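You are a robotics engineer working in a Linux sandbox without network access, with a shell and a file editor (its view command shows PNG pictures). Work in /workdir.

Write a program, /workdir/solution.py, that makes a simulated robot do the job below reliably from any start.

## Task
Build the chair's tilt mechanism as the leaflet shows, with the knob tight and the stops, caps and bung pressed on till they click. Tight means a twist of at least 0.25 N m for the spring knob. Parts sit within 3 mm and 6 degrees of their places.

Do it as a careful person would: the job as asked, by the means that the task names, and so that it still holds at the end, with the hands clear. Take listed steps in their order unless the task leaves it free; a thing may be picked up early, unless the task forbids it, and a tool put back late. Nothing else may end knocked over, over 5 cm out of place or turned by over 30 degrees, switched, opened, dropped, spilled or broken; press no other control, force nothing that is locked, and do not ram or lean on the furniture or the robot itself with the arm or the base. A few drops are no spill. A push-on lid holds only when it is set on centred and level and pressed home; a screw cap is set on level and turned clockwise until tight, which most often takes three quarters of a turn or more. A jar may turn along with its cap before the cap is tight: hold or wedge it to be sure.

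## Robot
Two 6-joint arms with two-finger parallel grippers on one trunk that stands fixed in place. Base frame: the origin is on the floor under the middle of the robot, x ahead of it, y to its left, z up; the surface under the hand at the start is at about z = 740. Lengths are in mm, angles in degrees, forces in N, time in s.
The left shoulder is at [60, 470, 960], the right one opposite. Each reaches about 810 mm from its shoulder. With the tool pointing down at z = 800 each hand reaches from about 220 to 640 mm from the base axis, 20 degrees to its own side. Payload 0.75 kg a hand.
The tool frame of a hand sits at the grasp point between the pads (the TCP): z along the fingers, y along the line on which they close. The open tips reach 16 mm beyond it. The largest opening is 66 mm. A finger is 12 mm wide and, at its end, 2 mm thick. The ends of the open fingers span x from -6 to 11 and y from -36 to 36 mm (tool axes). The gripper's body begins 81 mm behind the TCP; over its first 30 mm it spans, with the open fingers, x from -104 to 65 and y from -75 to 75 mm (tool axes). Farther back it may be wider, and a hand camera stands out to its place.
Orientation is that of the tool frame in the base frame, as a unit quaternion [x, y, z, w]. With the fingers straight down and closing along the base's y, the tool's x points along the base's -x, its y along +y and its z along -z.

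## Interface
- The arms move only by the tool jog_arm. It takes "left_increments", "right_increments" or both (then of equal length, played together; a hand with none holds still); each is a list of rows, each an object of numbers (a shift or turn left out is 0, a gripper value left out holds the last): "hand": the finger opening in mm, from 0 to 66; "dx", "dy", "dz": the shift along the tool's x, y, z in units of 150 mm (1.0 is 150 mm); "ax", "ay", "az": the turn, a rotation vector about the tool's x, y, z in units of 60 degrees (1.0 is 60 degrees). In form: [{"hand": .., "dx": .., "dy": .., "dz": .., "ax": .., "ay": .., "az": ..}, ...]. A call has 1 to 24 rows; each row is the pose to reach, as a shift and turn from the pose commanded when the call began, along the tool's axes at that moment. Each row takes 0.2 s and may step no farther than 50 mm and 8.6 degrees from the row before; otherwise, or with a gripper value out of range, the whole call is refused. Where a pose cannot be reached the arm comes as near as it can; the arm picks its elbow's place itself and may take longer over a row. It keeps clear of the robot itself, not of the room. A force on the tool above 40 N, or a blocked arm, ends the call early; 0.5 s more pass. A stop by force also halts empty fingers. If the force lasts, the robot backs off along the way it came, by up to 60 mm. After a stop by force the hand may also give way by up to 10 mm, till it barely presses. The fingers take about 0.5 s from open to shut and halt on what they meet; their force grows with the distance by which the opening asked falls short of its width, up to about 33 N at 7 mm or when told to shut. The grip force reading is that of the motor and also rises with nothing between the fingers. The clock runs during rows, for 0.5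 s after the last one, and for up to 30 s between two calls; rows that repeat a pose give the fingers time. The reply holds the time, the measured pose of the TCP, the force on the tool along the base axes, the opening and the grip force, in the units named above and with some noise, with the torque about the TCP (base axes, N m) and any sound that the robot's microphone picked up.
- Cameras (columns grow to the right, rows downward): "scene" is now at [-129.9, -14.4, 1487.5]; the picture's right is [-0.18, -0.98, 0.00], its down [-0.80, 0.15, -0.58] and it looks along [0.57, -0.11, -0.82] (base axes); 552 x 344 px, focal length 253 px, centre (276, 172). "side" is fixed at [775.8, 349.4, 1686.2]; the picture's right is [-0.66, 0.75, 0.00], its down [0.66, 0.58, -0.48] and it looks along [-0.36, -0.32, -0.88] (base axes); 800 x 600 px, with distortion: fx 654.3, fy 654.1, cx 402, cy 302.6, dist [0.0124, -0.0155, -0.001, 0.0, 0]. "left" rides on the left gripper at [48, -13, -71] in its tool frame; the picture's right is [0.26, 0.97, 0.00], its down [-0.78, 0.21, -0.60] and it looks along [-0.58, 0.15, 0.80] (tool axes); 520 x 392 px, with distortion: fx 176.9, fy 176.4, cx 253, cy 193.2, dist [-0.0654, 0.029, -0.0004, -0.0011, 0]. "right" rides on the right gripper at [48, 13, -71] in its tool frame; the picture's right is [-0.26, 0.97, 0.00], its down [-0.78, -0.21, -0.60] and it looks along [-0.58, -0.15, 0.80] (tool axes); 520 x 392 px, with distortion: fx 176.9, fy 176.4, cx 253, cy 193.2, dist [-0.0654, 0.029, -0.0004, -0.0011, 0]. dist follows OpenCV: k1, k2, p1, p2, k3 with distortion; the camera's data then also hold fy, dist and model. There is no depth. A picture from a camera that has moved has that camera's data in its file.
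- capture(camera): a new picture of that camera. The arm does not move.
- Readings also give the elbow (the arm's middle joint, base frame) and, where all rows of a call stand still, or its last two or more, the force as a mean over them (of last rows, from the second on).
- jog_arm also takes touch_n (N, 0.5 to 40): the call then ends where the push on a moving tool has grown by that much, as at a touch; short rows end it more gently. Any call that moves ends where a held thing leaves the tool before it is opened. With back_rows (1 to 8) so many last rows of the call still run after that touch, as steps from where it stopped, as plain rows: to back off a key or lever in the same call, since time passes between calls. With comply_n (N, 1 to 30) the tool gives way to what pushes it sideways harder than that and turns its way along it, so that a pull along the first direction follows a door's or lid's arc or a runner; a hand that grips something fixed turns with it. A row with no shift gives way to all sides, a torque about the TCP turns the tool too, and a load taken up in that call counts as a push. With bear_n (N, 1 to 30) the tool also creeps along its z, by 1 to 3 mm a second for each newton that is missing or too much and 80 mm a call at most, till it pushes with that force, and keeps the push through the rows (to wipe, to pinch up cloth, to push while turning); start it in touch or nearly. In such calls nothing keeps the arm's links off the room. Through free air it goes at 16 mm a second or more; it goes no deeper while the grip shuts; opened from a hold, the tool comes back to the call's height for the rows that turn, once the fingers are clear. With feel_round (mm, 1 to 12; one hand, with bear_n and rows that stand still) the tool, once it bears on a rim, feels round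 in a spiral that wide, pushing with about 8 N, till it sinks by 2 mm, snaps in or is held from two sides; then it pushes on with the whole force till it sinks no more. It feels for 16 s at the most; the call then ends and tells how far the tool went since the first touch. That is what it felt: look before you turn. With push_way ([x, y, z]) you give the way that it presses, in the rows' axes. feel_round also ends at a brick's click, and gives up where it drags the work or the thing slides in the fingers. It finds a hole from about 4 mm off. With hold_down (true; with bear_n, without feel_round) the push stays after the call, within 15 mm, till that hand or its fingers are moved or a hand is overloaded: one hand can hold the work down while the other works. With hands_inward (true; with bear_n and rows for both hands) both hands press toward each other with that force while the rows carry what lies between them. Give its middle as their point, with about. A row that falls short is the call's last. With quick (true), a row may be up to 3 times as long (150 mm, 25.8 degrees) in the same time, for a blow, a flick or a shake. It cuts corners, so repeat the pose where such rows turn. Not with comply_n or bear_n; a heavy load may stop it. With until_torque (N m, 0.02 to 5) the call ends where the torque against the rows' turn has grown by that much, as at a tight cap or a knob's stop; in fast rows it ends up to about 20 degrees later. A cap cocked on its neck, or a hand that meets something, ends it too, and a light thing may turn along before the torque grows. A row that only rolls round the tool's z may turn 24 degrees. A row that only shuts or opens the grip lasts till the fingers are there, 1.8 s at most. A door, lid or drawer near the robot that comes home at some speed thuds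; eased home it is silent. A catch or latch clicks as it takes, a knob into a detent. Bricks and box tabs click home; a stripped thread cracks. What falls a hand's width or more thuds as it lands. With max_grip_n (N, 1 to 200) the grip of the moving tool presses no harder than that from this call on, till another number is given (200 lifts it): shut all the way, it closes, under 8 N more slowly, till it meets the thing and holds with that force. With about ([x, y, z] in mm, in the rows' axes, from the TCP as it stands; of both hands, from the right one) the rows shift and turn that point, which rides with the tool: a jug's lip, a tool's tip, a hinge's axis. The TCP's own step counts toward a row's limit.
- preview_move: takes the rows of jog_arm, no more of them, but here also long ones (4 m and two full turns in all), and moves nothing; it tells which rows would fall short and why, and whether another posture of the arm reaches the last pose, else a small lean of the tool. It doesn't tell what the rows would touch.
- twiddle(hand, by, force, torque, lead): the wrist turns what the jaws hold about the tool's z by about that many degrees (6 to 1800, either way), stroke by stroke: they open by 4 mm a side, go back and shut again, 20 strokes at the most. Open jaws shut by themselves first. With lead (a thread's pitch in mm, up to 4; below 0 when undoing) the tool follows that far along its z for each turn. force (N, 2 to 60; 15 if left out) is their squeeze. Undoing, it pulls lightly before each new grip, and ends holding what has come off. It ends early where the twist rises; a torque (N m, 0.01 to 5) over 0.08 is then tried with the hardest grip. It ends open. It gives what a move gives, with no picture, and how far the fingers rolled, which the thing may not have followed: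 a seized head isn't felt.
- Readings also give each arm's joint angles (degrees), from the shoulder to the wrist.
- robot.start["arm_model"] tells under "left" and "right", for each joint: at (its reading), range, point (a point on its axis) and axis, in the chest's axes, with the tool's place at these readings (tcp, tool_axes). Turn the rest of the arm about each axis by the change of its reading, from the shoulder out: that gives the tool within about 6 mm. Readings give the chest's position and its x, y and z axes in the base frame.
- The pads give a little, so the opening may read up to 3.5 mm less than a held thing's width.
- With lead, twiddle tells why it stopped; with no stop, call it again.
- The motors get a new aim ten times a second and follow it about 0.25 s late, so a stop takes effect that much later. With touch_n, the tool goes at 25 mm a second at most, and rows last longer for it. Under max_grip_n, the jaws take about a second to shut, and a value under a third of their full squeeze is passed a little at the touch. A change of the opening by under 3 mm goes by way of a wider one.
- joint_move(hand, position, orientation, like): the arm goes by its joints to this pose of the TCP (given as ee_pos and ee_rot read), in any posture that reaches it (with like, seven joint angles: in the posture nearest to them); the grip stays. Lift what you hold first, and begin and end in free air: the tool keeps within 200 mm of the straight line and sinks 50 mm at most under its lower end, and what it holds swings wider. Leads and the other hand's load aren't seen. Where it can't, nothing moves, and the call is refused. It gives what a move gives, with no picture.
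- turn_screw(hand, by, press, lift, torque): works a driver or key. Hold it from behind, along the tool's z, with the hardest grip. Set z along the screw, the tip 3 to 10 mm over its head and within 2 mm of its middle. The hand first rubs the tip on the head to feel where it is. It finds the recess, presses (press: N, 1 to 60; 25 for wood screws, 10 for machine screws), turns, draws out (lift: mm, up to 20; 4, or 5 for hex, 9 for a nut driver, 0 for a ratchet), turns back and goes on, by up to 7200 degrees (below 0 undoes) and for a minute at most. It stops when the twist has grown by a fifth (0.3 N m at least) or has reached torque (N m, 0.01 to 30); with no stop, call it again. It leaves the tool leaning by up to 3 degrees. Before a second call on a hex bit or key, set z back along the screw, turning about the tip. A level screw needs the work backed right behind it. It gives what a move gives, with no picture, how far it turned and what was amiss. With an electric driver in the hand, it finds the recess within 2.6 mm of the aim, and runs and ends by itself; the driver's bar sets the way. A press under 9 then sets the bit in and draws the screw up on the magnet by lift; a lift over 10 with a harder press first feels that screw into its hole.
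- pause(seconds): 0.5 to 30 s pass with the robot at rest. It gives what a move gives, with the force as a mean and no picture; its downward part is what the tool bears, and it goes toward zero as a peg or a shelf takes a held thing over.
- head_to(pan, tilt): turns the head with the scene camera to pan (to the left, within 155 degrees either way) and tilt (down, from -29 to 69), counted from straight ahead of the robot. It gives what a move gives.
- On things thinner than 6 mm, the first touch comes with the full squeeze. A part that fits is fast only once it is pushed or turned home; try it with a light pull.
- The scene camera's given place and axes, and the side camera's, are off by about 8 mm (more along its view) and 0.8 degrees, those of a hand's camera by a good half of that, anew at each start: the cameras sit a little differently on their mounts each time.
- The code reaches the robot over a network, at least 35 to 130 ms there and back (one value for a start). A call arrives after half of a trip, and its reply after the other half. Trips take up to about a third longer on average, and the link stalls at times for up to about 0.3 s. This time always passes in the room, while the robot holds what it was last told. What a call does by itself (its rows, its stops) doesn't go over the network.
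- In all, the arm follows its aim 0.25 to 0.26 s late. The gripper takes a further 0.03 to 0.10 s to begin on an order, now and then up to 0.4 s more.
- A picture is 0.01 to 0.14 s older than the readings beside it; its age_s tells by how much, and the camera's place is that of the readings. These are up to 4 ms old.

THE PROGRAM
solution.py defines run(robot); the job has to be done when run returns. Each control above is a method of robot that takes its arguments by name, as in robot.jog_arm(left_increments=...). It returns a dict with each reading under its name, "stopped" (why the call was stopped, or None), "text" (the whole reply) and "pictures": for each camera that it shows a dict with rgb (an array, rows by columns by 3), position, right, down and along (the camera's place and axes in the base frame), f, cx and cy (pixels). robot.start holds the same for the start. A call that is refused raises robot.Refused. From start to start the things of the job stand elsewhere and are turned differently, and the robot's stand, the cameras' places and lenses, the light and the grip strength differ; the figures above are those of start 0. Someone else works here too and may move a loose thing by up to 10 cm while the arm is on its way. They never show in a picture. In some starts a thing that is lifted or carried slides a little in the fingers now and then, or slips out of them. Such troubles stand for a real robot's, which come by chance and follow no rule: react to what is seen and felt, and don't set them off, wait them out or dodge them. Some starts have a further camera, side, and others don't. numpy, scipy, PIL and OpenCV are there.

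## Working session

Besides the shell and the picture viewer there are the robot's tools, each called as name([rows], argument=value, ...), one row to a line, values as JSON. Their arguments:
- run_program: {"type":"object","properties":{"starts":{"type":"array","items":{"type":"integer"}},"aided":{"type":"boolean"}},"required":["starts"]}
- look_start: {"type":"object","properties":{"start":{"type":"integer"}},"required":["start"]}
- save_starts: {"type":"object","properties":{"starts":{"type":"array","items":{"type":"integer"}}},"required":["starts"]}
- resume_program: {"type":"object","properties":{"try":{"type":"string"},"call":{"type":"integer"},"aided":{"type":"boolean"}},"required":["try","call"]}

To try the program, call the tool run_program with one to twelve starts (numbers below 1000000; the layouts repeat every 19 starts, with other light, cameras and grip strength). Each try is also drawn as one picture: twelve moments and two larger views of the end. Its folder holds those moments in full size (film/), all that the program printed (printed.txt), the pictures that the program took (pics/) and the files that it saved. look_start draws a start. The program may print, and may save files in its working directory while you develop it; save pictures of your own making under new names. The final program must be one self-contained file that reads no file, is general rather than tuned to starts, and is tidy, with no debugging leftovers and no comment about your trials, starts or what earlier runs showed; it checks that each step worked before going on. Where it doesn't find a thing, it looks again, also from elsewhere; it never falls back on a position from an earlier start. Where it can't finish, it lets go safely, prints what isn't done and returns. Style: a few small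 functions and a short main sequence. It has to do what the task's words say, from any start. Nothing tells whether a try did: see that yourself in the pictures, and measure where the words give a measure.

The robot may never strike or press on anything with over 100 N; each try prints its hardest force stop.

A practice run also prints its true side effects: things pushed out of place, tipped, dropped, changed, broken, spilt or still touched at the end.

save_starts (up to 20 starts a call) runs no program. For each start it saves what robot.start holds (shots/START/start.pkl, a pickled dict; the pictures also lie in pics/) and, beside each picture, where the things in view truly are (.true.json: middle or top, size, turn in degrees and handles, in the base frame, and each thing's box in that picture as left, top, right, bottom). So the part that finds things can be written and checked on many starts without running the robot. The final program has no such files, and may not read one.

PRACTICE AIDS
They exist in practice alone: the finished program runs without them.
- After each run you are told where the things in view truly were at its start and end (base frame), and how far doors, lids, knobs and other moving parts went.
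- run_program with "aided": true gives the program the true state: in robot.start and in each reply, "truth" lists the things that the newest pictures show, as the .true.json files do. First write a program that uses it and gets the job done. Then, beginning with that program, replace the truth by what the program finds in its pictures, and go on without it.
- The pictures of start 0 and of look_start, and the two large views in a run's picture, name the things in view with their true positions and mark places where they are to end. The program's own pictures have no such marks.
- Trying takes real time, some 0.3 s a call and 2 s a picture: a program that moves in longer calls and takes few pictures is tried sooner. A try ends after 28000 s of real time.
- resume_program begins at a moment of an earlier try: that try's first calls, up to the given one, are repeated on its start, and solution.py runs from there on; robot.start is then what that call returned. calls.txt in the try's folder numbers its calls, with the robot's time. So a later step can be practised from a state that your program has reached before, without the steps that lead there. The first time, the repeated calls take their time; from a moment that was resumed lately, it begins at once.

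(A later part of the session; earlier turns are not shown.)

```bash
cd /workdir; cat src/hands.py
```

```text
from plan import *

SLIDES = np.array([to_pose(v) for v in grid(np.arange(-9, 9.1, 1.5), [0], np.arange(-9, 9.1, 1.5), [0], np.arange(-20, 21, 4), [0])])


class Bench:
    """The arms, and what is known of the things on the table. Fitted parts have their places in the plate's frame."""

    def __init__(self, robot):
        self.robot, self.sounds = robot, []
        self.arms = [Arm(robot, hand, self.sounds) for hand in ("left", "right")]
        self.plate = self.table = self.site = self.last = None
        self.loose, self.fitted, self.stands, self.zone = [], [], [], []

    def work(self):
        return [(MODELS["plate"], self.plate)] + [(MODELS[p.name], self.plate @ p.place) for p in self.fitted]

    def things(self, but=None):
        return self.work() + [(MODELS[p.name], p.place) for p in self.loose if p is not but and p.place is not None]

    def scenery(self, but=None):
        return self.table.bodies + self.things(but)

    def obstacles(self, but=None):
        stands = [s for s in self.stands if but is None or but.place is None or clearance(but.middle()[None], s) > 12]
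        return [GROUND] + stands + self.scenery(but)

    def other(self, arm):
        return self.arms[arm is self.arms[0]]

    def nearest(self, point):
        """The arms, the one nearer to the point first."""
        return sorted(self.arms, key=lambda arm: arm.distance(point))

    def relock(self, arm, view, held=()):
        """Finds the plate anew in a picture, near where it was or else farther off."""
        other, C, found = self.other(arm), inv(view.place), []
        fixed = view.seen([*held, (hand_model(other.gap), other.true())])
        level = flat(*self.plate[:2, 3], heading_of(self.plate[:, 0]), TABLE)

        def others(T):
            return fixed + [(MODELS[p.name], T @ p.place) for p in self.fitted]

        for doubt, step, twist in ((6, 3, 3), (32, 4, 20), (110, 6, 28)):
            steps = np.arange(-doubt, doubt + 0.1, step)
            moves = C @ level @ np.array([flat(*g) for g in grid(steps, steps, np.linspace(-twist, twist, 5 if twist < 5 else 15))])
            T = moves[np.argmax(scan(view, (MODELS["plate"], C @ level), others(C @ level), moves, step, 2 * step))]
            x, _, ((good, count),) = fit([(view, MODELS["plate"], lambda x: T @ to_pose(x), lambda x: others(T @ to_pose(x)))],
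                                         (6, 6, 1.5, 0.6, 0.6, 3), (12, 8, 5, 3, 2, 2)[doubt < 10:])
            found.append((good / (count + 10), view.place @ T @ to_pose(x)))
            say('   plate', to_vector(inv(level) @ found[-1][1]), good, count)
            if found[-1][0] > 0.66:
                break
        share, plate = max(found, key=lambda f: f[0] - 0.1 * (f is not found[0]))
        if share < 0.4:
            raise Trouble("the plate is not to be seen")
        self.plate = plate


def noted(arm, view, items): #dbg
    C = inv(view.place) #dbg
    arm.robot.notes.append((arm.robot.n - 1, arm.hand, arm.mount, view.gap, [(n, C @ T) for n, T in items])) #dbg


class Brace:
    """Shut fingers that hold the plate down."""

    def __init__(self, bench, arm, spots, keep_off):
        bodies, self.arm = bench.obstacles() + keep_off, arm

        def cost(spot, heading, pitch):
            T = fingertip_pose(apply(bench.plate, spot), heading, pitch)
            cost = strain(arm, T) + strain(arm, pose(70 * Z) @ T) + abs(pitch) / 10
            return cost if cost == np.inf else cost + crowding(pose(5 * Z) @ T, 10, bodies)

        least, spot, heading, pitch = min((cost(s, h, p), s, h, p) for s in spots for h in range(0, 360, 30) for p in range(-30, 45, 15))
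        say('brace', arm.hand, round(least, 1), spot, heading, pitch)
        if least == np.inf:
            raise Trouble("the plate cannot be held down")
        arm.travel(fingertip_pose(apply(bench.plate, spot) + 70 * Z, heading, pitch), 0)
        bench.relock(arm, arm.look())
        T, arm.busy = fingertip_pose(apply(bench.plate, spot), heading, pitch), self
        arm.move(pose(10 * Z) @ T, within=2.5)
        arm.move(pose(-1.5 * Z) @ T, trust=0, step=4)
        arm.push(-16 * Z, arm.q, (3.3, 0, 16), steps=5)

    def let_go(self):
        self.arm.relax()
        self.arm.busy = None
        self.arm.retreat(50 * Z)


class Hold:
    """A part in a hand, and the seat on the plate that it is brought to."""

    def __init__(self, bench, arm, part):
        self.bench, self.arm, self.part, self.kind = bench, arm, part, part.kind
        self.spot, self.lead, self.seat = part.kind.spot, 0 * Z, None

    def close(self, place):
        """Shuts the fingers on the part, which they draw to their middle."""
        held = inv(self.arm.true()) @ place
        spot = apply(held, self.spot) * (1, 0, 1)
        self.held = self.taken = pose(spot, frame(held[:3, 2] * (1, 0, 1), held[:3, 0])) @ pose(-self.spot)
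        self.arm.grip(0)
        self.arm.jog([self.arm.aim] * 2)
        self.width, self.arm.busy = self.arm.gap, self

    def gripping(self):
        return 0.5 * self.kind.width < self.arm.gap < self.width + 5

    def levered(self):
        """Whether a part that is held beside its axis has caught on something and prises the fingers apart."""
        return self.spot[:2].any() and self.arm.gap > self.width + 0.5

    def clicked(self):
        return self.kind.clicks and self.bench.sounds[-1:] == ["snap"]

    def let_go(self):
        self.arm.relax()
        self.arm.grip(min(max(self.width, self.kind.width) + 12, 66))
        self.arm.busy = None
        self.arm.retreat(-45 * self.arm.true()[:3, 2])

    def place(self):
        return self.arm.true() @ self.held

    def goal(self):
        return self.bench.plate @ self.seat

    def offset(self):
        """How far the part's leading point is from where it belongs, along the axes of the seat."""
        return apply(inv(self.goal()) @ self.place(), self.lead) - self.lead

    def tool(self, out, aside=(0, 0)):
        """The tool pose that has the part so far out of its seat."""
        return self.goal() @ pose((*aside, out)) @ inv(self.held)

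    def sight(self):
        """Looks again at the plate and at the part in the fingers."""
        arm, bench, name = self.arm, self.bench, self.part.name
        view, tool = arm.look(), arm.true()
        if not self.gripping():
            raise Trouble("the %s has slipped out" % name)
        bench.relock(arm, view, [(MODELS[name], self.place())])
        about, work = pose(apply(tool @ self.taken, self.spot), tool[:3, :3]), bench.work()
        place = adjust(name, tool @ self.taken, [view], work, (1.2, 0.5, 1.2, 0.5, 1.0, 0.5), about)
        say('   held', *adjust.last, likeness(name, place, [view], work))
        if likeness(name, place, [view], work)[0] < 0.3:
            moves = about @ SLIDES @ inv(about)
            slid = moves[np.argmax(likeness(name, tool @ self.taken, [view], work, moves))] @ tool @ self.taken
            slid = adjust(name, slid, [view], work, (1.2, 0.5, 1.2, 0.5, 2.0, 0.5), about)
            say('SLID?', to_vector(inv(about) @ slid @ inv(tool @ self.taken) @ about), likeness(name, slid, [view], work))
            if likeness(name, slid, [view], work)[0] > 0.6:
                place, self.taken = slid, inv(tool) @ slid
        self.held = inv(tool) @ place
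        verify(bench, self)
        noted(arm, view, [(name, place), ('plate', bench.plate)] + [(p.name, bench.plate @ p.place) for p in bench.fitted])

    def note(self, label): #dbg
        say('    ', label, self.offset(), [l[:60] for l in extra(self.arm.reply)], '#%d' % self.arm.robot.n) #dbg

    def offer(self, seat):
        """Brings the part before its seat, looking first from above and then from close by."""
        self.seat, out = seat, self.kind.entry + 12
        self.bench.sounds.clear()
        above = pose(max(848 - apply(self.goal() @ pose(out * Z), corners(self.part.name))[:, 2].min(), 0) * Z)
        self.arm.travel(above @ self.tool(out))
        self.sight()
        if above[2, 3] > 20 and not self.kind.support:
            self.arm.move(above @ self.tool(out), within=3)
        self.arm.move(self.tool(out))
        self.line_up(out - 6, (0, 0))
        self.sight()

    def line_up(self, out, aside):
        first = [self.arm.reach(self.tool(out + 2, self.offset()[:2]))]
        self.arm.land(self.tool(out, aside), -self.goal()[:3, 2], apply(self.held, self.lead), first)
        self.note('L')

    def urge(self, step, force, aside, sway=(0, 0)):
        """Aims a step farther in from where the part is, and adds a push along the way in."""
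        axes = self.goal()[:3, :3]
        q = self.arm.reach(self.tool(self.offset()[2] - step, np.add(aside, sway)))
        self.arm.push(-force * axes[:, 2], q, apply(self.held, self.spot), axes @ (*sway, -step))
        self.note('u%d' % force)
        return self.offset()

    def drive(self, to, limit, least=2):
        """Pushes the part in to a depth; where it sticks, pushes harder and wiggles. Returns its track.

        Without a least force it only feels its way and yields to the sides; else it keeps its line.
        """
        track, force, step, stuck = [self.offset()], least, 2.5, 0
        line, give = track[0][:2], -0.4 if least else 0.5
        while track[-1][2] > to and force <= limit and not self.clicked() and not self.levered():
            last = track[-1]
            sway = 1.2 * (stuck > 2) * turn(Z, 120 * stuck)[:2, 0]
            at = self.urge(min(step, max(last[2] - to + 0.5, 1.5)), force, line + give * (last[:2] - line), sway)
            if at[2] > 6:
                self.bench.sounds.clear()
            line = line + 0.3 * (at[:2] - line) * (force > 0 == least)
            if last[2] - at[2] > max(0.6 * step, 1.2):
                force, step, stuck = max(force - 2, least), min(1.5 * step + 1, 8 if least else 2.5), 0
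            elif last[2] - at[2] > 0.6:
                force, step, stuck = max(force, 2), 1.5, 0
            else:
                force, step, stuck = force + (0.7 if 1 < stuck < 6 else 2), 1, stuck + 1
            track.append(at)
        return np.array(track)

    def enter(self, edge, centre=(0, 0)):
        """Tries the likeliest spots round the centre till the part is past a rim that it meets so far out."""
        steps, ends, drift = grid(*[np.arange(-6, 6.1, 0.3)] * 2), [], np.zeros(2)
        ray = unit(self.goal()[:3, 3] + edge * self.goal()[:3, 2] - (self.arm.true() @ self.arm.mount)[:3, 3]) @ self.goal()[:3, :2]
        doubt = (1.15 + np.linalg.norm(self.lead[:2]) / 100) ** 2 * np.eye(2) + 1.6 ** 2 * np.outer(ray, ray)
        spots, past = steps + centre, max(edge - 4.5 - np.linalg.norm(self.spot[:2]) / 22, 3.5)
        for _ in range(16):
            chance = np.exp(-0.5 * (steps @ np.linalg.inv(doubt) * steps).sum(1))
            for end in ends:
                sunk = end[-1, 2] < max(e[-1, 2] for e in ends) - 0.8
                near = np.exp(-np.linalg.norm(spots[:, None] - end[-1 if sunk else 0:, :2], axis=2).min(1) ** 4)
                chance *= 1 + (2 if sunk else -0.85) * near
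            goal = spots[np.argmax(cv2.GaussianBlur(chance.reshape(41, 41), (0, 0), 2.5))]
            self.line_up(edge + 2.5, goal - drift)
            track = self.drive(past, 6.5, 0)
            if self.levered():
                track = track[:1 + np.argmax(track[:, 2] < edge - 2)]
                track[:, 2] = np.maximum(track[:, 2], edge)
            if self.clicked() or (track[-1, 2] <= past and np.linalg.norm(track[-1, :2] - centre) < 6):
                self.lead = self.spot
                return
            ends.append(track[track[:, 2] < track[-1, 2] + 1])
            drift += 0.4 * np.clip(ends[-1][0, :2] - goal, -2, 2)
        raise Trouble("the %s does not go in" % self.part.name)

    def slide(self, to):
        """Pushes the part on to a depth; where it is held up well short of that, searches for the way past."""
        for _ in range(4):
            track = self.drive(to, self.kind.force)
            caught = self.levered()
            self.arm.relax()
            self.sight()
            self.note('seen')
            if self.clicked() or (self.offset()[2] < max(to, 0) + 5 and not caught):
                return
            self.enter(track[-2:][0, 2] if caught else self.offset()[2], track[0, :2] / 2)
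        raise Trouble("the %s does not go home" % self.part.name)

    def press(self):
        """Presses on the end of the part with the shut fingertips till it clicks."""
        tool, end, forces = self.tool(0), corners(self.part.name)[:, 2].max() * Z, (2, 5, 9, 13, 17, 21)
        tip = 3.3 - 5 * np.clip(3 * tool[:3, 0] @ self.goal()[:3, 2], -1, 1), 0, 16
        finger = Hold(self.bench, self.arm, self.part)
        finger.seat, finger.spot, finger.lead = self.seat, end, end
        finger.held = pose(tip) @ inv(pose(apply(self.goal(), end), tool[:3, :3])) @ self.goal()
        self.arm.move(finger.tool(12), 0)
        finger.line_up(5, (0, 0))
        before = self.clicked()
        for force in forces[:3] if before else forces:
            finger.urge(np.clip(finger.offset()[2], 1, 4), force, (0, 0))
            if self.clicked() and not before:
                break
        self.arm.relax()
        self.arm.move(finger.tool(12))
        self.arm.move(finger.tool(12) @ pose(-35 * Z), 50)

    def shift_grip(self, spot):
        """Lets the rod lie in its hole and takes it again farther back."""
        self.arm.relax()
        self.arm.grip(34)
        place = self.place()
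        self.arm.move(pose(place[:3, :3] @ (spot - self.spot)) @ self.arm.true(), within=1.2, step=10)
        self.spot = self.lead = spot
        self.close(place)

    def resume(self):
        """Takes hold of the fitted part again."""
        self.arm.travel(self.tool(0) @ pose(-60 * Z), self.width + 14)
        self.bench.relock(self.arm, self.arm.look())
        self.arm.move(self.tool(0) @ pose(-12 * Z), within=2)
        self.arm.move(self.tool(0), within=1.5, step=5)
        self.close(self.goal())
        self.drive(-3, 4)

    def sits(self):
        """Looks whether the part that was let go is in its seat."""
        name, view = self.part.name, self.arm.look()
        self.bench.relock(self.arm, view)
        work = [body for body in self.bench.work() if not np.allclose(body[1], self.goal())]
        place = adjust(name, self.goal(), [view], work, (1.5, 1.5, 2, 0.5, 0.5, 0.5), self.goal())
        miss = (inv(self.goal()) @ place)[:3, 3]
        say('   seated', *adjust.last, likeness(name, place, [view], work))
        noted(self.arm, view, [(name, place), ('plate', self.bench.plate)] + [(p.name, self.bench.plate @ p.place) for p in self.bench.fitted[:-1]])
        return np.linalg.norm(miss[:2]) < 3 and miss[2] < 4 and likeness(name, place, [view], work)[0] > 0.15

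    def withdraw(self):
        """Draws the part out of the work, if it is in it."""
        if self.seat is not None and np.linalg.norm(self.offset()[:2]) < 12:
            self.arm.relax()
            self.arm.retreat(max(self.kind.entry + 10 - self.offset()[2], 1) * self.goal()[:3, 2])
        self.seat = None

    def set_down(self, place):
        """Lowers the part till it rests, and lets go."""
        T = place @ inv(self.held)
        self.arm.travel(pose(40 * Z) @ T)
        self.arm.move(pose(8 * Z) @ T, within=2.5, step=12)
        self.arm.move(pose(-2.5 * Z) @ T, trust=0, step=3)
        self.part.place = self.place()
        self.let_go()


def take(bench, part, plan):
    """Looks at the part twice on the way in, grips it and lifts it."""
    arm, name, kind, bodies = plan.arm, part.name, part.kind, bench.scenery(part)
    say('take', name, arm.hand, round(plan.cost, 1), part.middle(), to_vector(plan.grasp))
    opening, sway, part.sure = min(kind.width + 12, 66), 1 if abs(part.place[2, 2]) > 0.99 or name in HOMES else 4, False
    lookouts = [part.place @ plan.grasp @ pose((0, aside, -60)) for aside in (35, -35, 0)]
    costs = [strain(arm, T) + crowding(T, 66, bench.obstacles()) for T in lookouts[:2]] + [8]
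    arm.travel(lookouts[np.argmin(costs)], 66)
    views, moves = [arm.look()], shifts(18)
    place = moves[np.argmax(likeness(name, part.place, views, bodies, moves, 2))] @ part.place
    place = adjust(name, place, views, bodies, (4, 4, 1.5, sway, sway, 4))
    say('   first', apply(place, middle(name)) - part.middle(), *adjust.last, likeness(name, place, views, bodies))
    noted(arm, views[-1], [(name, place)])
    if likeness(name, place, views, bodies)[0] < 0.35:
        raise Trouble("the %s is not where it was" % name)
    arm.move(place @ plan.grasp @ pose(-30 * Z), opening, 2)
    views.append(arm.look())
    part.place = adjust(name, place, views, bodies, (4, 4, 3, sway, sway, 4))
    say('   second', *adjust.last, likeness(name, part.place, views, bodies))
    noted(arm, views[-1], [(name, part.place)])
    verify(bench, part)
    hold, T = Hold(bench, arm, part), part.place @ plan.grasp
    arm.move(T @ pose(-10 * Z), within=2)
    for higher in (0, 2, 4):
        arm.move(pose(higher * Z) @ T, within=1.5, step=5)
        hold.close(part.place)
        say('   grasp', to_vector(inv(T) @ arm.true()), arm.gap)
        if arm.gap < kind.width + 2:
            break
        arm.grip(opening)
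    if abs(arm.gap - kind.width) > 3.5:
        hold.let_go()
        raise Trouble("the %s was not gripped well" % name)
    arm.retreat(35 * Z)
    return hold


def clear_hands(bench, arm):
    """Has both hands let go of the work, and sends the other one out of this one's way."""
    for each in bench.arms:
        if each.busy:
            each.busy.let_go()
    bench.other(arm).park()
```

```bash
cd /workdir; cat src/job.py
```

```text
from hands import *


def stand_under(name, place):
    low, high, up = corners(name).min(0), corners(name).max(0), np.argmax(place[2, :3])
    low[2] += 0.12 * high[2] * (high[2] > 100)
    low[up], high[up] = TRAY - HOMES[name], 0
    return [box(*zip(low, high), "wood")], place


def survey(bench):
    """Finds the plate, the trays and the parts."""
    bench.plate, views = calibrate(bench.robot, bench.arms)
    bench.table = Table(views)
    for name in ("rocker", "lever", "pin", "seat", "washer", "bush", "pin cap", "lever cap", "knob", "spring", "bung", "stop"):
        count = sum(name == step[0] for step in STEPS)
        ways = (homes if name in HOMES else rests)(name, bench.table.trays)
        places = detect(name, views, ways, bench.table, bench.things(), count + 2)[:count]
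        bench.loose += [Part(name, place, name in HOMES) for place in places] + [Part(name, None) for _ in range(count - len(places))]
        bench.stands += [stand_under(name, place) for place in places if name in HOMES]
    bench.site = choose_site(bench)
    say('edge', bench.table.edge, 'site', bench.site[:2, 3], 'trays', [t.place[:2, 3] for t in bench.table.trays])


def inspect(bench, part, spot):
    """Looks from close by and from two sides whether the part is at the spot. Returns the pictures."""
    def poses(arm, turned, pitch, height):
        T = pose(spot, tool_axes(arm.outward(spot) + 180 + turned, pitch)) @ pose(-height / np.cos(np.radians(pitch)) * Z)
        return [T @ pose(aside * Y) for aside in (-55, 0, 55)]

    def cost(arm, turned, pitch, height):
        cost = sum(strain(arm, T) for T in poses(arm, turned, pitch, height)) + abs(turned) / 20 + abs(pitch + 20) / 10 + height / 15
        return cost if cost == np.inf else cost + sum(crowding(T, 66, bodies) for T in poses(arm, turned, pitch, height))

    bodies, trays, name = bench.obstacles(part), bench.table.trays, part.name
    large = np.ptp(corners(name), axis=0).max() > 100
    options = [(arm, *rest) for arm in bench.nearest(spot)
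               for rest in grid((0, -45, 45), (-20, -30, -40, -5, 10), (125, 160) if large else (75, 115))]
    best = min(options, key=lambda option: cost(*option) + option[0].distance(spot) / 100)
    if cost(*best) == np.inf:
        return []
    arm, (first, _, second) = best[0], poses(*best)
    clear_hands(bench, arm)
    arm.travel(first, 66)
    views = [arm.look()]
    arm.move(second)
    views.append(arm.look())
    score, place = identify(name, spot[:2], views, all_rests(name, trays), bench.table, bench.scenery(part), 54 if large else 15)
    say('inspect', name, arm.hand, best[1:], spot, round(score, 2), place is not None and (to_vector(place), part.kind.bore and bore_seen(name, place, views)))
    if place is not None: noted(arm, views[1], [(name, place)]) #dbg
    if score > (0.4 if large else 0.45):
        if part.kind.bore and bore_seen(name, place, views) < 0:
            place = place @ pose(2 * middle(name), turn(X, 180))
        part.place, part.sure = place, True
        verify(bench, part)
    return views


def look_round(bench, spot):
    """Pictures from above of the spot, or of the whole table if there is none."""
    views = []
    for arm in bench.arms if spot is None else bench.nearest(spot)[:1]:
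        clear_hands(bench, arm)
        views += sweep(arm) + tour(arm, bench.plate[:3, 3]) if spot is None else tour(arm, spot)
    if spot is None:
        bench.table = Table(views)
    return views


def locate(bench, part):
    """Makes sure of the part's pose; if it has gone, searches round about and then everywhere."""
    spot = None if part.place is None else part.middle()
    for stage in range(2 * (spot is None), 3):
        if part.sure:
            return
        views = inspect(bench, part, spot) if stage == 0 else look_round(bench, spot if stage == 1 else None)
        if part.sure or not views:
            continue
        ways = all_rests(part.name, bench.table.trays)
        for guess in detect(part.name, views, ways, bench.table, bench.things(part), 4 + stage)[:stage + 1]:
            if not part.sure:
                inspect(bench, part, apply(guess, middle(part.name)))
    if not part.sure:
        part.place = None
        raise Trouble("the %s is not to be found" % part.name)


def free_places(bench, part, attitude, arms):
    """A few level places for the part that are clear of everything, the handiest for these arms first; the last arm counts most."""
    table, points, found = bench.table, apply(attitude, skin(part.name)), []
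    far = min(tray.place[0, 3] for tray in table.trays) + 120
    spots = grid(np.arange(table.edge + 45, far, 15), np.arange(-520, 521, 15), [0])
    costs = sum(np.maximum(np.abs(arm.distance(spots) - 440) - 50, 0) ** 2 / softness for arm, softness in zip(arms[::-1], (30, 90)))
    costs = costs + 0.15 * np.linalg.norm((spots - part.middle())[:, :2], axis=1) + np.maximum(table.edge + 110 - spots[:, 0], 0)
    bodies = bench.zone + bench.stands + bench.things(part)
    for spot in spots[np.argsort(costs)]:
        beyond = np.array([tray.outside(points + spot) for tray in table.trays])
        on_tray = beyond.max(1).min() < -15
        between = beyond.min() > 25 and table.trays[1].place[1, 3] < spot[1] < table.trays[0].place[1, 3]
        place = pose(spot + (TRAY if on_tray else TABLE) * Z)
        if (on_tray or between) and all(np.linalg.norm(place - other) > 50 for other in found):
            if all(clearance(apply(place, points), body, 28) >= 28 for body in bodies):
                found.append(place)
        if len(found) == 3:
            break
    return [place @ attitude for place in found]


def fitting_arms(bench, part, goal):
    """The arms that may fit the part, the likelier one first; a level part goes in from its own side."""
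    return bench.nearest(apply(goal, 500 * Z))[:1] if part.kind.support else bench.nearest(goal[:3, 3])


def best_fitting(bench, part, place, goal):
    """The best plan for fitting the part as it lies at this place, or None."""
    if not part.kind.support and place[2, 2] < 0.99:
        return None
    plans = [plan_fitting(arm, Part(part.name, place), goal, bench.obstacles(part)) for arm in fitting_arms(bench, part, goal)]
    say('plans', part.name, [plan and (plan.arm.hand, round(plan.cost, 1)) for plan in plans])
    return min(filter(None, plans), key=lambda plan: plan.cost, default=None)


def lay_out(bench, part, goal=None):
    """Moves the part to a free place, turned as far toward the way in which it is fitted as one grip allows."""
    name, arms, plans = part.name, bench.nearest(part.middle()), []
    next_arm = None if goal is None else fitting_arms(bench, part, goal)[0]
    level, side = part.kind.support is not None, (next_arm or arms[0]).side
    attitudes = [] if level else [resting(name, 0, -90)]
    attitudes += [resting(name, tilt, yaw * side) for tilt in part.kind.tilts if tilt % 180 for yaw in (-75, 75)]
    for rank, attitude in enumerate(attitudes):
        for arm in arms:
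            for rest in free_places(bench, part, attitude, (arm, next_arm or arm)):
                if any(plan.cost < 20 + 10 * rank for plan in plans):
                    break
                plan = plan_laying(arm, part, rest, bench.obstacles(part))
                say('   laying', rank, arm.hand, rest[:3, 3], plan and round(plan.cost, 1))
                if plan:
                    later = goal is not None and best_fitting(bench, part, rest, goal)
                    plan.cost += 10 * rank + (0 if goal is None else min(later.cost, 25) if later else 25)
                    plans.append(plan)
    if not plans:
        part.sure = False
        raise Trouble("the %s cannot be taken" % name)
    plan = min(plans, key=lambda plan: plan.cost)
    clear_hands(bench, plan.arm)
    take(bench, part, plan).set_down(plan.goal)


def put_aside(hold):
    """Sets the held part down on a free place, tilted as it is."""
    bench, arm, part, options = hold.bench, hold.arm, hold.part, []
    part.place = hold.place()
    for yaw in (0, 40, -40, 80, -80):
        R = turn(Z, yaw) @ part.place[:3, :3]
        attitude = pose((*(R @ -middle(part.name))[:2], -(corners(part.name) @ R[2]).min()), R)
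        for place in free_places(bench, part, attitude, (arm,)):
            for higher in (0, 4, 8, 16):
                T = pose(higher * Z) @ place @ inv(hold.held)
                cost = strain(arm, T) + strain(arm, pose(40 * Z) @ T) + crowding(T, hold.width + 10, bench.obstacles(part))
                options.append((cost + higher + abs(yaw) / 40, pose(higher * Z) @ place))
    if not options:
        raise Trouble("there is no room for the %s" % part.name)
    hold.set_down(min(options, key=lambda option: option[0])[1])


def recover(bench):
    """After a mishap, has the hand that carried a part put it aside, or note where it fell."""
    for hold in [arm.busy for arm in bench.arms if isinstance(arm.busy, Hold) and arm.busy.part in bench.loose]:
        hold.arm.jog([hold.arm.aim] * 3)
        say('recover', hold.part.name, hold.arm.gap, hold.place()[:3, 3])
        if hold.gripping():
            hold.withdraw()
            put_aside(hold)
        else:
            hold.part.place = pose((TRAY - hold.place()[2, 3]) * Z) @ hold.place()
            hold.let_go()


def corridors(plate):
    """The room that the hands need beside the plate for the pin and the lever."""
    return [([box(xs, np.add(y, (-25, 25)), (-20, 80), "")], plate) for xs, y in (((-130, 205), -10), ((-245, 130), -62))]


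def choose_site(bench):
    """Where the plate is best worked on: well on the table, within reach, and with room for the rods."""
    ends = grid((-75, 75), np.linspace(-110, 110, 9), [6])
    rods = np.vstack([grid(np.arange(60, 206, 5), (-28, -10, 8), [22]), grid(np.arange(-245, -60, 5), (-80, -62, -44), [25])])
    knob = next(part for part in bench.loose if part.name == "knob")
    turner = None if knob.place is None else bench.nearest(knob.middle())[0]

    def cost(site):
        stud = apply(site, STUD)
        gaps = [clearance(apply(site, ends), body) for body in bench.table.bodies]
        gaps.append(min([25] + [clearance(apply(site, rods), stand) for stand in bench.stands]))
        far = min(max(arm.distance(stud) - 535, 0) / 7 + 8 * (arm is not turner) for arm in bench.arms)
        return (far + max(bench.table.edge + 140 - site[0, 3], 0) / 12
                + abs(site[1, 3] + 30) / 60 + np.sum(10 * np.exp(-np.array(gaps) / 6)))

    return min((flat(x, y, -90, TABLE) for x, y in grid(np.arange(bench.table.edge + 100, 450, 10), np.arange(-130, 80, 10))), key=cost)


def clear_way(bench, spots, turning):
    """Moves loose parts out of the plate's way over these spots, and out of the room that the work needs."""
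    outline = grid((-80, 80), (-115, 115), (-20, 8))
    ways = [np.vstack([apply(a, outline), apply(b, outline)]) for a, b in zip(spots, spots[1:])]
    bench.zone = [([Block(points, "")], np.eye(4)) for points in ways] + corridors(spots[-1]) * (len(bench.fitted) < 10)
    bench.zone += [([box((-95, 95), (-125, 125), (-20, 80), "")], spots[-1])] + [([Rod(152, -20, 8, "", PIVOT * Y)], T) for T in turning]

    def in_the_way(part):
        return part.place is not None and any(clearance(apply(part.place, skin(part.name)), body) < 3 for body in bench.zone)

    for part in bench.loose:
        if part.name not in HOMES and in_the_way(part):
            locate(bench, part)
            if in_the_way(part):
                lay_out(bench, part)


def drag(bench, shift):
    """Slides the plate by one of its cheeks or by the stud."""
    def tool(x, y, z, heading, pitch):
        return bench.plate @ pose((x, y, z), tool_axes(heading, pitch)) @ pose((-3.3, 0, -11))

    def cost(arm, *how):
        T = tool(*how)
        cost = sum(strain(arm, pose(at) @ T) for at in (0 * Z, 80 * Z, shift, shift + 80 * Z)) + abs(how[4]) / 10 + how[2] / 5
        return cost if cost == np.inf else cost + crowding(T, (15, 36), bench.obstacles())

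    grips = np.vstack([grid((-38.2, 38.2), [PIVOT[1]], (13, 22), (-90, 90), range(-40, 41, 10)),
                       grid([0], [STUD[1]], [60], range(0, 360, 30), range(-40, 1, 10))])
    options = [(arm, *how) for arm in bench.arms for how in grips]
    arm, *how = min(options, key=lambda option: cost(*option))
    say('drag', arm.hand, how, shift, round(cost(arm, *how), 1))
    if cost(arm, *how) == np.inf:
        raise Trouble("the plate is out of reach")
    clear_hands(bench, arm)
    before = bench.plate
    arm.travel(pose(80 * Z) @ tool(*how), 50)
    bench.relock(arm, arm.look())
    if np.linalg.norm(gap_between(before, bench.plate)) < 20:
        arm.move(pose(45 * Z) @ tool(*how), 36, 2)
        arm.move(tool(*how), within=1.5, step=10)
        arm.grip(0)
        held, end = inv(arm.true()) @ bench.plate, pose(shift + 2 * Z) @ arm.true()
        for _ in range(2):
            arm.move(end, step=10, trust=0.5)
        arm.relax()
        bench.plate = arm.true() @ held
        arm.grip(36)
        arm.retreat(80 * Z)
        bench.relock(arm, arm.look())


def spin(bench, by):
    """Turns the plate with the open fingers as a spanner between its cheeks."""
    def tool(heading, turned=0, z=0):
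        T = flat(*apply(bench.plate, PIVOT)[:2], heading_of(bench.plate[:, 0]) + turned, TABLE + 23 + z)
        return T @ pose(R=tool_axes(heading - 54 * np.sign(by), 0)) @ pose(-3.3 * X)

    def wrist(heading):
        q = arm.posture(tool(heading))
        return np.inf if q is None else max(abs(q[5]), abs(q[5] - by))

    arm = bench.nearest(apply(bench.plate, PIVOT))[0]
    by += 12 * np.sign(by)
    heading, before = min((90, 270), key=wrist), bench.plate
    say('spin', arm.hand, round(by), heading, wrist(heading))
    clear_hands(bench, arm)
    arm.travel(tool(heading, 0, 100), 36)
    bench.relock(arm, arm.look())
    if np.linalg.norm(gap_between(before, bench.plate)) < 20:
        arm.move(tool(heading, 0, 45), within=1.5)
        arm.move(tool(heading), step=10)
        arm.grip(66)
        by = np.clip(by, arm.q[5] - 165, arm.q[5] + 165)
        for turned in np.linspace(0, by, int(abs(by) / 45) + 2)[1:]:
            arm.move(tool(heading, turned), trust=0, step=10)
        by -= 14 * np.sign(by)
        arm.move(tool(heading, by), trust=0)
        arm.grip(36)
        arm.retreat(100 * Z)
        bench.plate = bench.plate @ pose(PIVOT) @ flat(0, 0, by) @ pose(-PIVOT)
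        bench.relock(arm, arm.look())


def place_plate(bench):
    """Slides and turns the plate to its site, with the stud away from the robot."""
    spots = np.array([bench.site[:3, 3] + more * Y for more in sorted(range(-120, 121, 10), key=abs)])
    room = np.min([tray.outside(spots) for tray in bench.table.trays], axis=0).clip(max=170)
    for _ in range(8):
        twist, pivot = wrapped(-90 - heading_of(bench.plate[:, 0])), apply(bench.plate, PIVOT * Y)
        far = abs(twist) > 30
        shift = ((spots[room.argmax()] if far else apply(bench.site, PIVOT * Y)) - pivot) * (1, 1, 0)
        shift *= np.linalg.norm(shift) > (20 if far else 12)
        there = pose(shift) @ bench.plate
        turned = there @ pose(PIVOT) @ flat(0, 0, twist) @ pose(-PIVOT)
        say('plate at', bench.plate[:2, 3], round(twist))
        if not shift.any() and abs(twist) < 7:
            return
        clear_way(bench, [bench.plate, there, turned, bench.site], [there] * int(far))
        if shift.any():
            drag(bench, shift)
        else:
            spin(bench, twist)
    raise Trouble("the plate does not come to its site")


def make_ready(bench, part, seat):
    """A plan for fitting the part, which is first laid out more handily if need be."""
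    for last in (False, False, True, True):
        locate(bench, part)
        plan = best_fitting(bench, part, part.place, bench.plate @ seat)
        if plan and (last or plan.cost < 20):
            return plan
        lay_out(bench, part, bench.plate @ seat)
    raise Trouble("the %s cannot be brought to its place" % part.name)


def steady(bench, part, plan):
    """Has the other hand hold the plate down, hold the last part home, or keep away, as this part needs."""
    arm, other, support = plan.arm, bench.other(plan.arm), part.kind.support
    if support is None:
        return clear_hands(bench, arm)
    if arm.busy:
        arm.busy.let_go()
    if support == "brace" and not isinstance(other.busy, Brace):
        clear_hands(bench, other)
        near = (inv(bench.plate) @ plan.goal)[1, 3] < -30
        spots = [(-62 * other.side, y, 4) for y in ((-35, -88) if near else (18, 25, 40))]
        Brace(bench, other, spots, [(hand_model(50), plan.goal @ plan.grasp), (MODELS[part.name], plan.goal)])
    if support == "back":
        if other.busy is not bench.last:
            clear_hands(bench, other)
            bench.last.resume()
        bench.last.urge(0.5, 3, bench.last.offset()[:2])


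def push_home(hold):
    """Puts the part in and presses it home; a rod is taken anew half way."""
    kind = hold.kind
    hold.enter(kind.entry)
    if kind.stage:
        hold.slide(kind.stage[0])
        hold.shift_grip(kind.stage[1] * Z)
        hold.sight()
    hold.slide(-3)


def make_click(hold):
    """Presses the part, which has been let go, till it has clicked and stays on."""
    bench, back = hold.bench, hold.bench.other(hold.arm).busy
    for _ in range(3):
        hold.press()
        if isinstance(back, Hold):
            back.drive(-3, 3)
            back.arm.relax()
        seated = hold.sits()
        say('   sounds', bench.sounds)
        if hold.clicked() or not seated:
            break
    return seated


def start_thread(hold):
    """Sets the knob on the stud and turns it till the thread draws it in."""
    arm, entry = hold.arm, hold.kind.entry
    for aside in ((0, 0), (2, 0), (-1, 2), (-1, -2)):
        hold.line_up(entry + 4, aside)
        before = hold.drive(entry - 5, hold.kind.force, 0)[-1, 2]
        arm.roll(290, 20)
        hold.note('rolled')
        arm.push(3 * Z, arm.q)
        hold.note('pulled')
        arm.relax()
        if hold.offset()[2] < max(before, entry - 1) - 2:
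            return
        arm.retreat(10 * Z)
        arm.roll(-290, 20)
        hold.sight()
    raise Trouble("the knob's thread does not take")


def tighten(hold):
    """Turns the knob stroke by stroke till it has twice withstood more twist than is asked for."""
    bench, arm, knob, stops = hold.bench, hold.arm, hold.bench.fitted[-1], 0
    for _ in range(16):
        arm.grip(64)
        arm.roll(-150 - arm.q[5], 22)
        bench.relock(arm, arm.look())
        arm.land(pose(apply(bench.plate @ knob.place, 31 * Z), frame(-bench.plate[:3, 2], arm.true()[:3, 0])), -Z)
        arm.grip(0)
        before = arm.q[5]
        free = all(arm.roll(100, 12, until_torque=0.45) for _ in range(3))
        knob.place[2, 3] = max(knob.place[2, 3] - (arm.q[5] - before) / 360 * 1.25, hold.seat[2, 3])
        say('stroke', round(arm.q[5] - before), free, arm.gap, round(knob.place[2, 3], 1), arm.reply[arm.hand + '_ft_torque'][2])
        if not hold.gripping():
            raise Trouble("the knob has come off")
        stops = 0 if free else stops + 1
        if stops > 1 and arm.q[5] - before < 60:
            return
    raise Trouble("the knob does not get tight")


def fit_part(bench):
    """Brings the leaflet's next part to its seat; the hand still holds it."""
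    name, seat = STEPS[len(bench.fitted)]
    recover(bench)
    if len(bench.fitted) < 4:
        place_plate(bench)
    clear_way(bench, [bench.plate], [])
    side = apply(bench.plate @ seat, 300 * Z)
    part = min((p for p in bench.loose if p.name == name), key=lambda p: np.inf if p.place is None else np.linalg.norm(p.middle() - side))
    plan = make_ready(bench, part, seat)
    seat = inv(bench.plate) @ plan.goal
    if name == "knob":
        seat = seat @ flat(0, 0, plan.arm.posture(plan.goal @ plan.grasp)[5] + 140)
    steady(bench, part, plan)
    hold = take(bench, part, plan)
    hold.offer(seat)
    (start_thread if name == "knob" else push_home)(hold)
    bench.loose.remove(part)
    bench.fitted.append(Part(name, seat @ pose(hold.offset()[2] * (name == "knob") * Z)))
    bench.last = hold


def secure(bench):
    """Tightens or clicks the part just fitted and sees that it stays, unless the next step needs it held."""
    hold, following = bench.last, STEPS[len(bench.fitted):]
    if following and KINDS[following[0][0]].support == "back":
        return
    if hold.part.name == "knob" and hold.arm.busy:
        tighten(hold)
    if hold.arm.busy:
        hold.let_go()
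    if not hold.sits() or (hold.kind.clicks and not make_click(hold)):
        seek_stray(bench)


def seek_stray(bench):
    """The last part is not seen in its seat: if it lies anywhere else, it has to be fitted anew."""
    fitted = bench.fitted.pop()
    part = Part(fitted.name, bench.plate @ fitted.place)
    say('NOT SEATED')
    try:
        locate(bench, part)
    except Trouble:
        print("The %s is nowhere but in its seat, though it does not show well there." % part.name)
    if part.sure and np.linalg.norm(part.middle() - apply(bench.plate @ fitted.place, middle(part.name))) > 8:
        bench.loose.append(part)
    else:
        bench.fitted.append(fitted)


def attempt(action, bench, tries=4):
    """Carries out an action, and again if it goes wrong."""
    for left in range(tries)[::-1]:
        try:
            say('=====', len(bench.fitted) - (action is secure) - (action is survey), action.__name__, '#%d' % bench.robot.n)
            return action(bench)
        except (Trouble, bench.robot.Refused) as trouble:
            print("Trouble:", trouble)
            say('TROUBLE', trouble, '#%d' % bench.robot.n)
            if not left:
                raise Trouble(trouble)
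        finally: #dbg
            checkpoint(bench.robot, dict(bench=bench, action=action.__name__))


def leave(bench):
    """Puts down whatever is carried and takes both hands away."""
    for action in (recover, lambda bench: clear_hands(bench, bench.arms[0]), lambda bench: clear_hands(bench, bench.arms[1])):
        try:
            action(bench)
        except (Trouble, bench.robot.Refused) as trouble:
            print("Trouble on leaving:", trouble)


def build(bench):
    if bench.site is None:
        attempt(survey, bench)
    for _ in range(len(STEPS) + 4):
        if len(bench.fitted) < len(STEPS):
            attempt(fit_part, bench)
            attempt(secure, bench)
            verify(bench, bench.fitted[-1])


def run(robot):
    bench = Bench(robot)
    try:
        build(bench)
    except Trouble as trouble:
        print("Stopped, because", trouble)
    leave(bench)
    missing = [name for name, _ in STEPS[len(bench.fitted):]]
    print("Not fitted: " + ", ".join(missing) if missing else "All parts are fitted.")
```

```bash
cd /workdir; cat src/dbg.py src/aid.py src/y2.py; cat tmp/cls1.py tmp/mkset.py tmp/sub.py
```

```text
from arm import *
import pickle, io, base64, zlib, time, resource
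np.set_printoptions(precision=1, suppress=True, linewidth=200, legacy='1.25')
RESUME = None


class Tap:
    """Logs every call."""
    def __init__(s, robot):
        s.r, s.start, s.Refused, s.log, s.n = robot, robot.start, robot.Refused, [], 0
        s.notes, s.seen, s.base = [], [], 0
        s.note(robot.start)
    def note(s, out):
        if out.get('truth'): s.seen = out['truth']
    def __getattr__(s, name):
        def call(**k):
            out = getattr(s.r, name)(**k)
            s.n += 1
            with open('log.stream', 'ab') as f: pickle.dump((name, k, out if name == 'capture' else {a: b for a, b in out.items() if a != 'pictures'}), f)
            s.note(out)
            return out
        return call
    def save(s):
        pickle.dump((s.start, s.base), open('start.pkl', 'wb'))
        pickle.dump(s.notes, open('notes.pkl', 'wb'))


def thing(truth, name, near=None):
    L = [t for t in truth if t['name'] == name]
    if near is not None: L.sort(key=lambda t: np.linalg.norm(np.array(t['centre'][:2]) - near[:2]))
    return L[0] if L else None



def extra(reply):
    return [l for l in reply['text'].split('\n') if l and not l.startswith(('left_', 'right_', 'chest', 'head pan', 'time_s', 'left joints', 'right joints', 'stops so far'))]


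def checkpoint(tap, state, label=''):
    names = {id(v): k for k, v in globals().items() if isinstance(v, type)}
    class P(pickle.Pickler):
        def persistent_id(s, o):
            if o is tap: return 'robot'
            if isinstance(o, type) and id(o) in names: return names[id(o)]
            if isinstance(o, dict) and 'pictures' in o: return 'reply'
    b = io.BytesIO(); P(b).dump((tap.n, state))
    open('state_%d.pkl' % tap.n, 'wb').write(b.getvalue())
    tap.save()
    say('CHECKPOINT', tap.n, label, 'cpu', round(time.process_time()), 'mb', resource.getrusage(0).ru_maxrss // 1024, time.strftime('%H:%M'))


def restore(tap):
    class U(pickle.Unpickler):
        def persistent_load(s, k):
            return tap if k == 'robot' else tap.start if k == 'reply' else globals()[k]
    tap.n, state = U(io.BytesIO(zlib.decompress(base64.b64decode(RESUME)))).load()
    tap.base = tap.n
    return state
from survey import *

NAMES = {'socket rocker': 'rocker', 'pivot bush': 'bush', 'pivot pin': 'pin', 'paddle lever': 'lever', 'spring seat': 'seat', 'tension spring': 'spring',
         'thrust washer': 'washer', 'tilt stop': 'stop', 'pin cap': 'pin cap', 'lever cap': 'lever cap', 'spring knob': 'knob', 'socket bung': 'bung'}


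def from_truth(truth):
    out, yaws = [], {1: 0, -1: 0}
    for t in truth:
        if t['name'] == 'socket rocker' and t['centre'][1] > 150: yaws[1] = t['yaw']
        if t['name'] == 'spring seat' and t['centre'][1] < -150: yaws[-1] = t['yaw'] + 90
    for t in truth:
        n, c = NAMES.get(t['name']), np.array(t['centre'], float)
        if n is None: continue
        side = 1 if c[1] > 0 else -1
        if n == 'rocker': T = flat(*c[:2], t['yaw'], 760) @ pose(39 * Y)
        elif t['tilt'] > 60:
            axis = turn(Z, yaws[side]) @ Y * side
            T = pose(c - axis * t['size'][2] / 2, frame(axis, Z))
        else: T = pose((*c[:2], t['foot_top_z'][0]))
        out.append(Part(n, T))
    return out
from aid import *
from job import *


def verify(bench, part):
    truth = bench.robot.seen
    p = thing(truth, 'cheek plate')
    if isinstance(part, Hold):
        T, name = part.place(), part.part.name
        L = [t for t in truth if NAMES.get(t['name']) == name]
        if L and p:
            c = apply(T, middle(name)); t = min(L, key=lambda t: np.linalg.norm(c - t['centre']))
            P = flat(*p['centre'][:2], p['yaw'], TABLE)
            say('   inhand', apply(inv(bench.plate), c) - apply(inv(P), t['centre']), t['tilt'], round(np.degrees(np.arccos(np.clip(T[2, 2], -1, 1)))))
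        return
    fitted = part in bench.fitted
    c = apply(bench.plate @ part.place if fitted else part.place, middle(part.name))
    L = [t for t in truth if NAMES.get(t['name']) == part.name]
    if not L: return
    t = min(L, key=lambda t: np.linalg.norm(c - t['centre']))
    if fitted and p:
        P = flat(*p['centre'][:2], p['yaw'], TABLE)
        say('   TRUE', part.name, apply(inv(P), t['centre']) - apply(part.place, middle(part.name)), 'yaw', wrapped(t['yaw'] - p['yaw']), 'tilt', t['tilt'], 'plate', p['centre'][:2], p['yaw'])
    else:
        say('   true', c - t['centre'], 'tilt', t['tilt'], round(np.degrees(np.arccos(np.clip(part.place[2, 2], -1, 1)))))


def run(robot):
    robot = Tap(robot)
    cv2.setNumThreads(1)
    try:
        state = restore(robot) if RESUME else dict(bench=Bench(robot), action='')
        bench = state['bench']
        try:
            if state['action'] == 'fit_part' and bench.last is not None and bench.last.arm.busy is bench.last:
                attempt(secure, bench)
            build(bench)
        except Trouble as trouble:
            print('Stopped', trouble)
        leave(bench)
        print('fitted', len(bench.fitted))
    finally:
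        robot.save()
import sys,pickle,time;sys.path.insert(0,'/workdir/src')
from job import *
cv2.setNumThreads(1)
I=pickle.load(open('/workdir/tmp/set44.pkl','rb'))
k=int(sys.argv[1]);res=[]
for i in I[k::2]:
    name,V,B,t=i['name'],i['views'],i['bodies'],i['truth']
    if name=='rocker': continue
    ways=[pose((*i['spot'][:2],0))@w[0] for w in all_rests(name,i['table'].trays) if i['table'].suits(w[1],i['spot'][:2])]
    mv=shifts(15);H=[]
    for T in ways:
        s=likeness(name,T,V,B,mv,2);T=mv[s.argmax()]@T
        P=adjust(name,T,V,B,(4,4,4,3,3,8),reaches=(5,4,3,2,2));g=adjust.last[1]
        H.append((np.degrees(np.arccos(np.clip(P[2,2],-1,1))),s.max(),likeness(name,P,V,B)[0],likeness(name,P,V,B,width=0.8)[0],g[0]/max(g[1],1),bore_seen(name,P,V),apply(P,middle(name))[2]-apply(T,middle(name))[2]))
    H=np.array(H);d=np.abs(H[:,0]-t['tilt']);d=np.minimum(d,np.abs(180-H[:,0]-t['tilt'])) if name!='bung' else d
    ok=d<20
    f=lambda m:' '.join('%.2f'%x for x in H[m][:,1:5].max(0))+' b %.2f dz %.1f'%tuple(H[m][H[m][:,4].argmax(),5:]) if m.any() else '-'
    print(name,t['tilt'],i['run'][9:],i['n'],'| ok',f(ok),'| wrong',f(~ok),flush=True)
    look_of.cache_clear()
import sys,re,glob;sys.path.insert(0,'/workdir/tmp')
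from rp import *
items=[]
for d in sorted(sum([glob.glob(f'/workdir/runs/{r}*') for r in sys.argv[2:]],[])):
    run=d.split('/')[-1]
    if not glob.glob(d+'/state_*.pkl') or not glob.glob(d+'/notes.pkl'): continue
    R=Run(run);noted={n[0]+1:n for n in R.notes}
    L=sorted(int(f.split('_')[-1][:-4]) for f in glob.glob(d+'/state_*.pkl'))
    lines=[l for l in open(d+'/out.txt') if l.startswith('inspect')]
    ns=[n for n in sorted(noted) if len(noted[n][4])==1 and R.entry(n-2)[0]=='capture' and n-2 not in noted and R.entry(n-1)[0]=='jog_arm']
    lines=[l for l in lines if not l.rstrip().endswith('False')]
    print(run,len(ns),len(lines))
    if len(ns)!=len(lines): continue
    for n,l in zip(ns,lines):
        name=noted[n][4][0][0];spot=np.array([float(x) for x in re.search(r'\) \[([^\]]*)\]',l).group(1).split()])
        st=max(k for k in L if k<n)
        class U(pickle.Unpickler):
            def persistent_load(_,k): return None if k=='robot' else R.start if k=='reply' else getattr(job,k)
        R.b=b=U(open(d+f'/state_{st}.pkl','rb')).load()[1]['bench']
        V=[R.view(n-2),R.view(n)]
        more=[m for m in sorted(noted) if m>n][:2]
        more=[R.view(m) for m in more if len(noted[m][4])==1 and noted[m][4][0][0]==name and m not in ns]
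        T=[t for t in V[1].truth if NAMES.get(t['name'])==name]
        if not T: continue
        t=min(T,key=lambda t:np.linalg.norm(t['centre']-spot))
        if np.linalg.norm(t['centre']-spot)>25: continue
        for v in V+more: v.arm=None;v.maps={}
        bodies=b.table.bodies+b.work()+[(MODELS[p.name],p.place) for p in b.loose if p.place is not None and p.name!=name]
        items.append(dict(run=run,n=n,name=name,spot=spot,views=V,more=more,table=b.table,bodies=bodies,truth=t))
pickle.dump(items,open(f'/workdir/tmp/{sys.argv[1]}.pkl','wb'));print(len(items))
def sub(f,*pairs):
    s=open('/workdir/src/'+f).read()
    for a,b in zip(pairs[::2],pairs[1::2]):
        assert s.count(a)==1,(f,a,s.count(a))
        s=s.replace(a,b)
    open('/workdir/src/'+f,'w').write(s)
```

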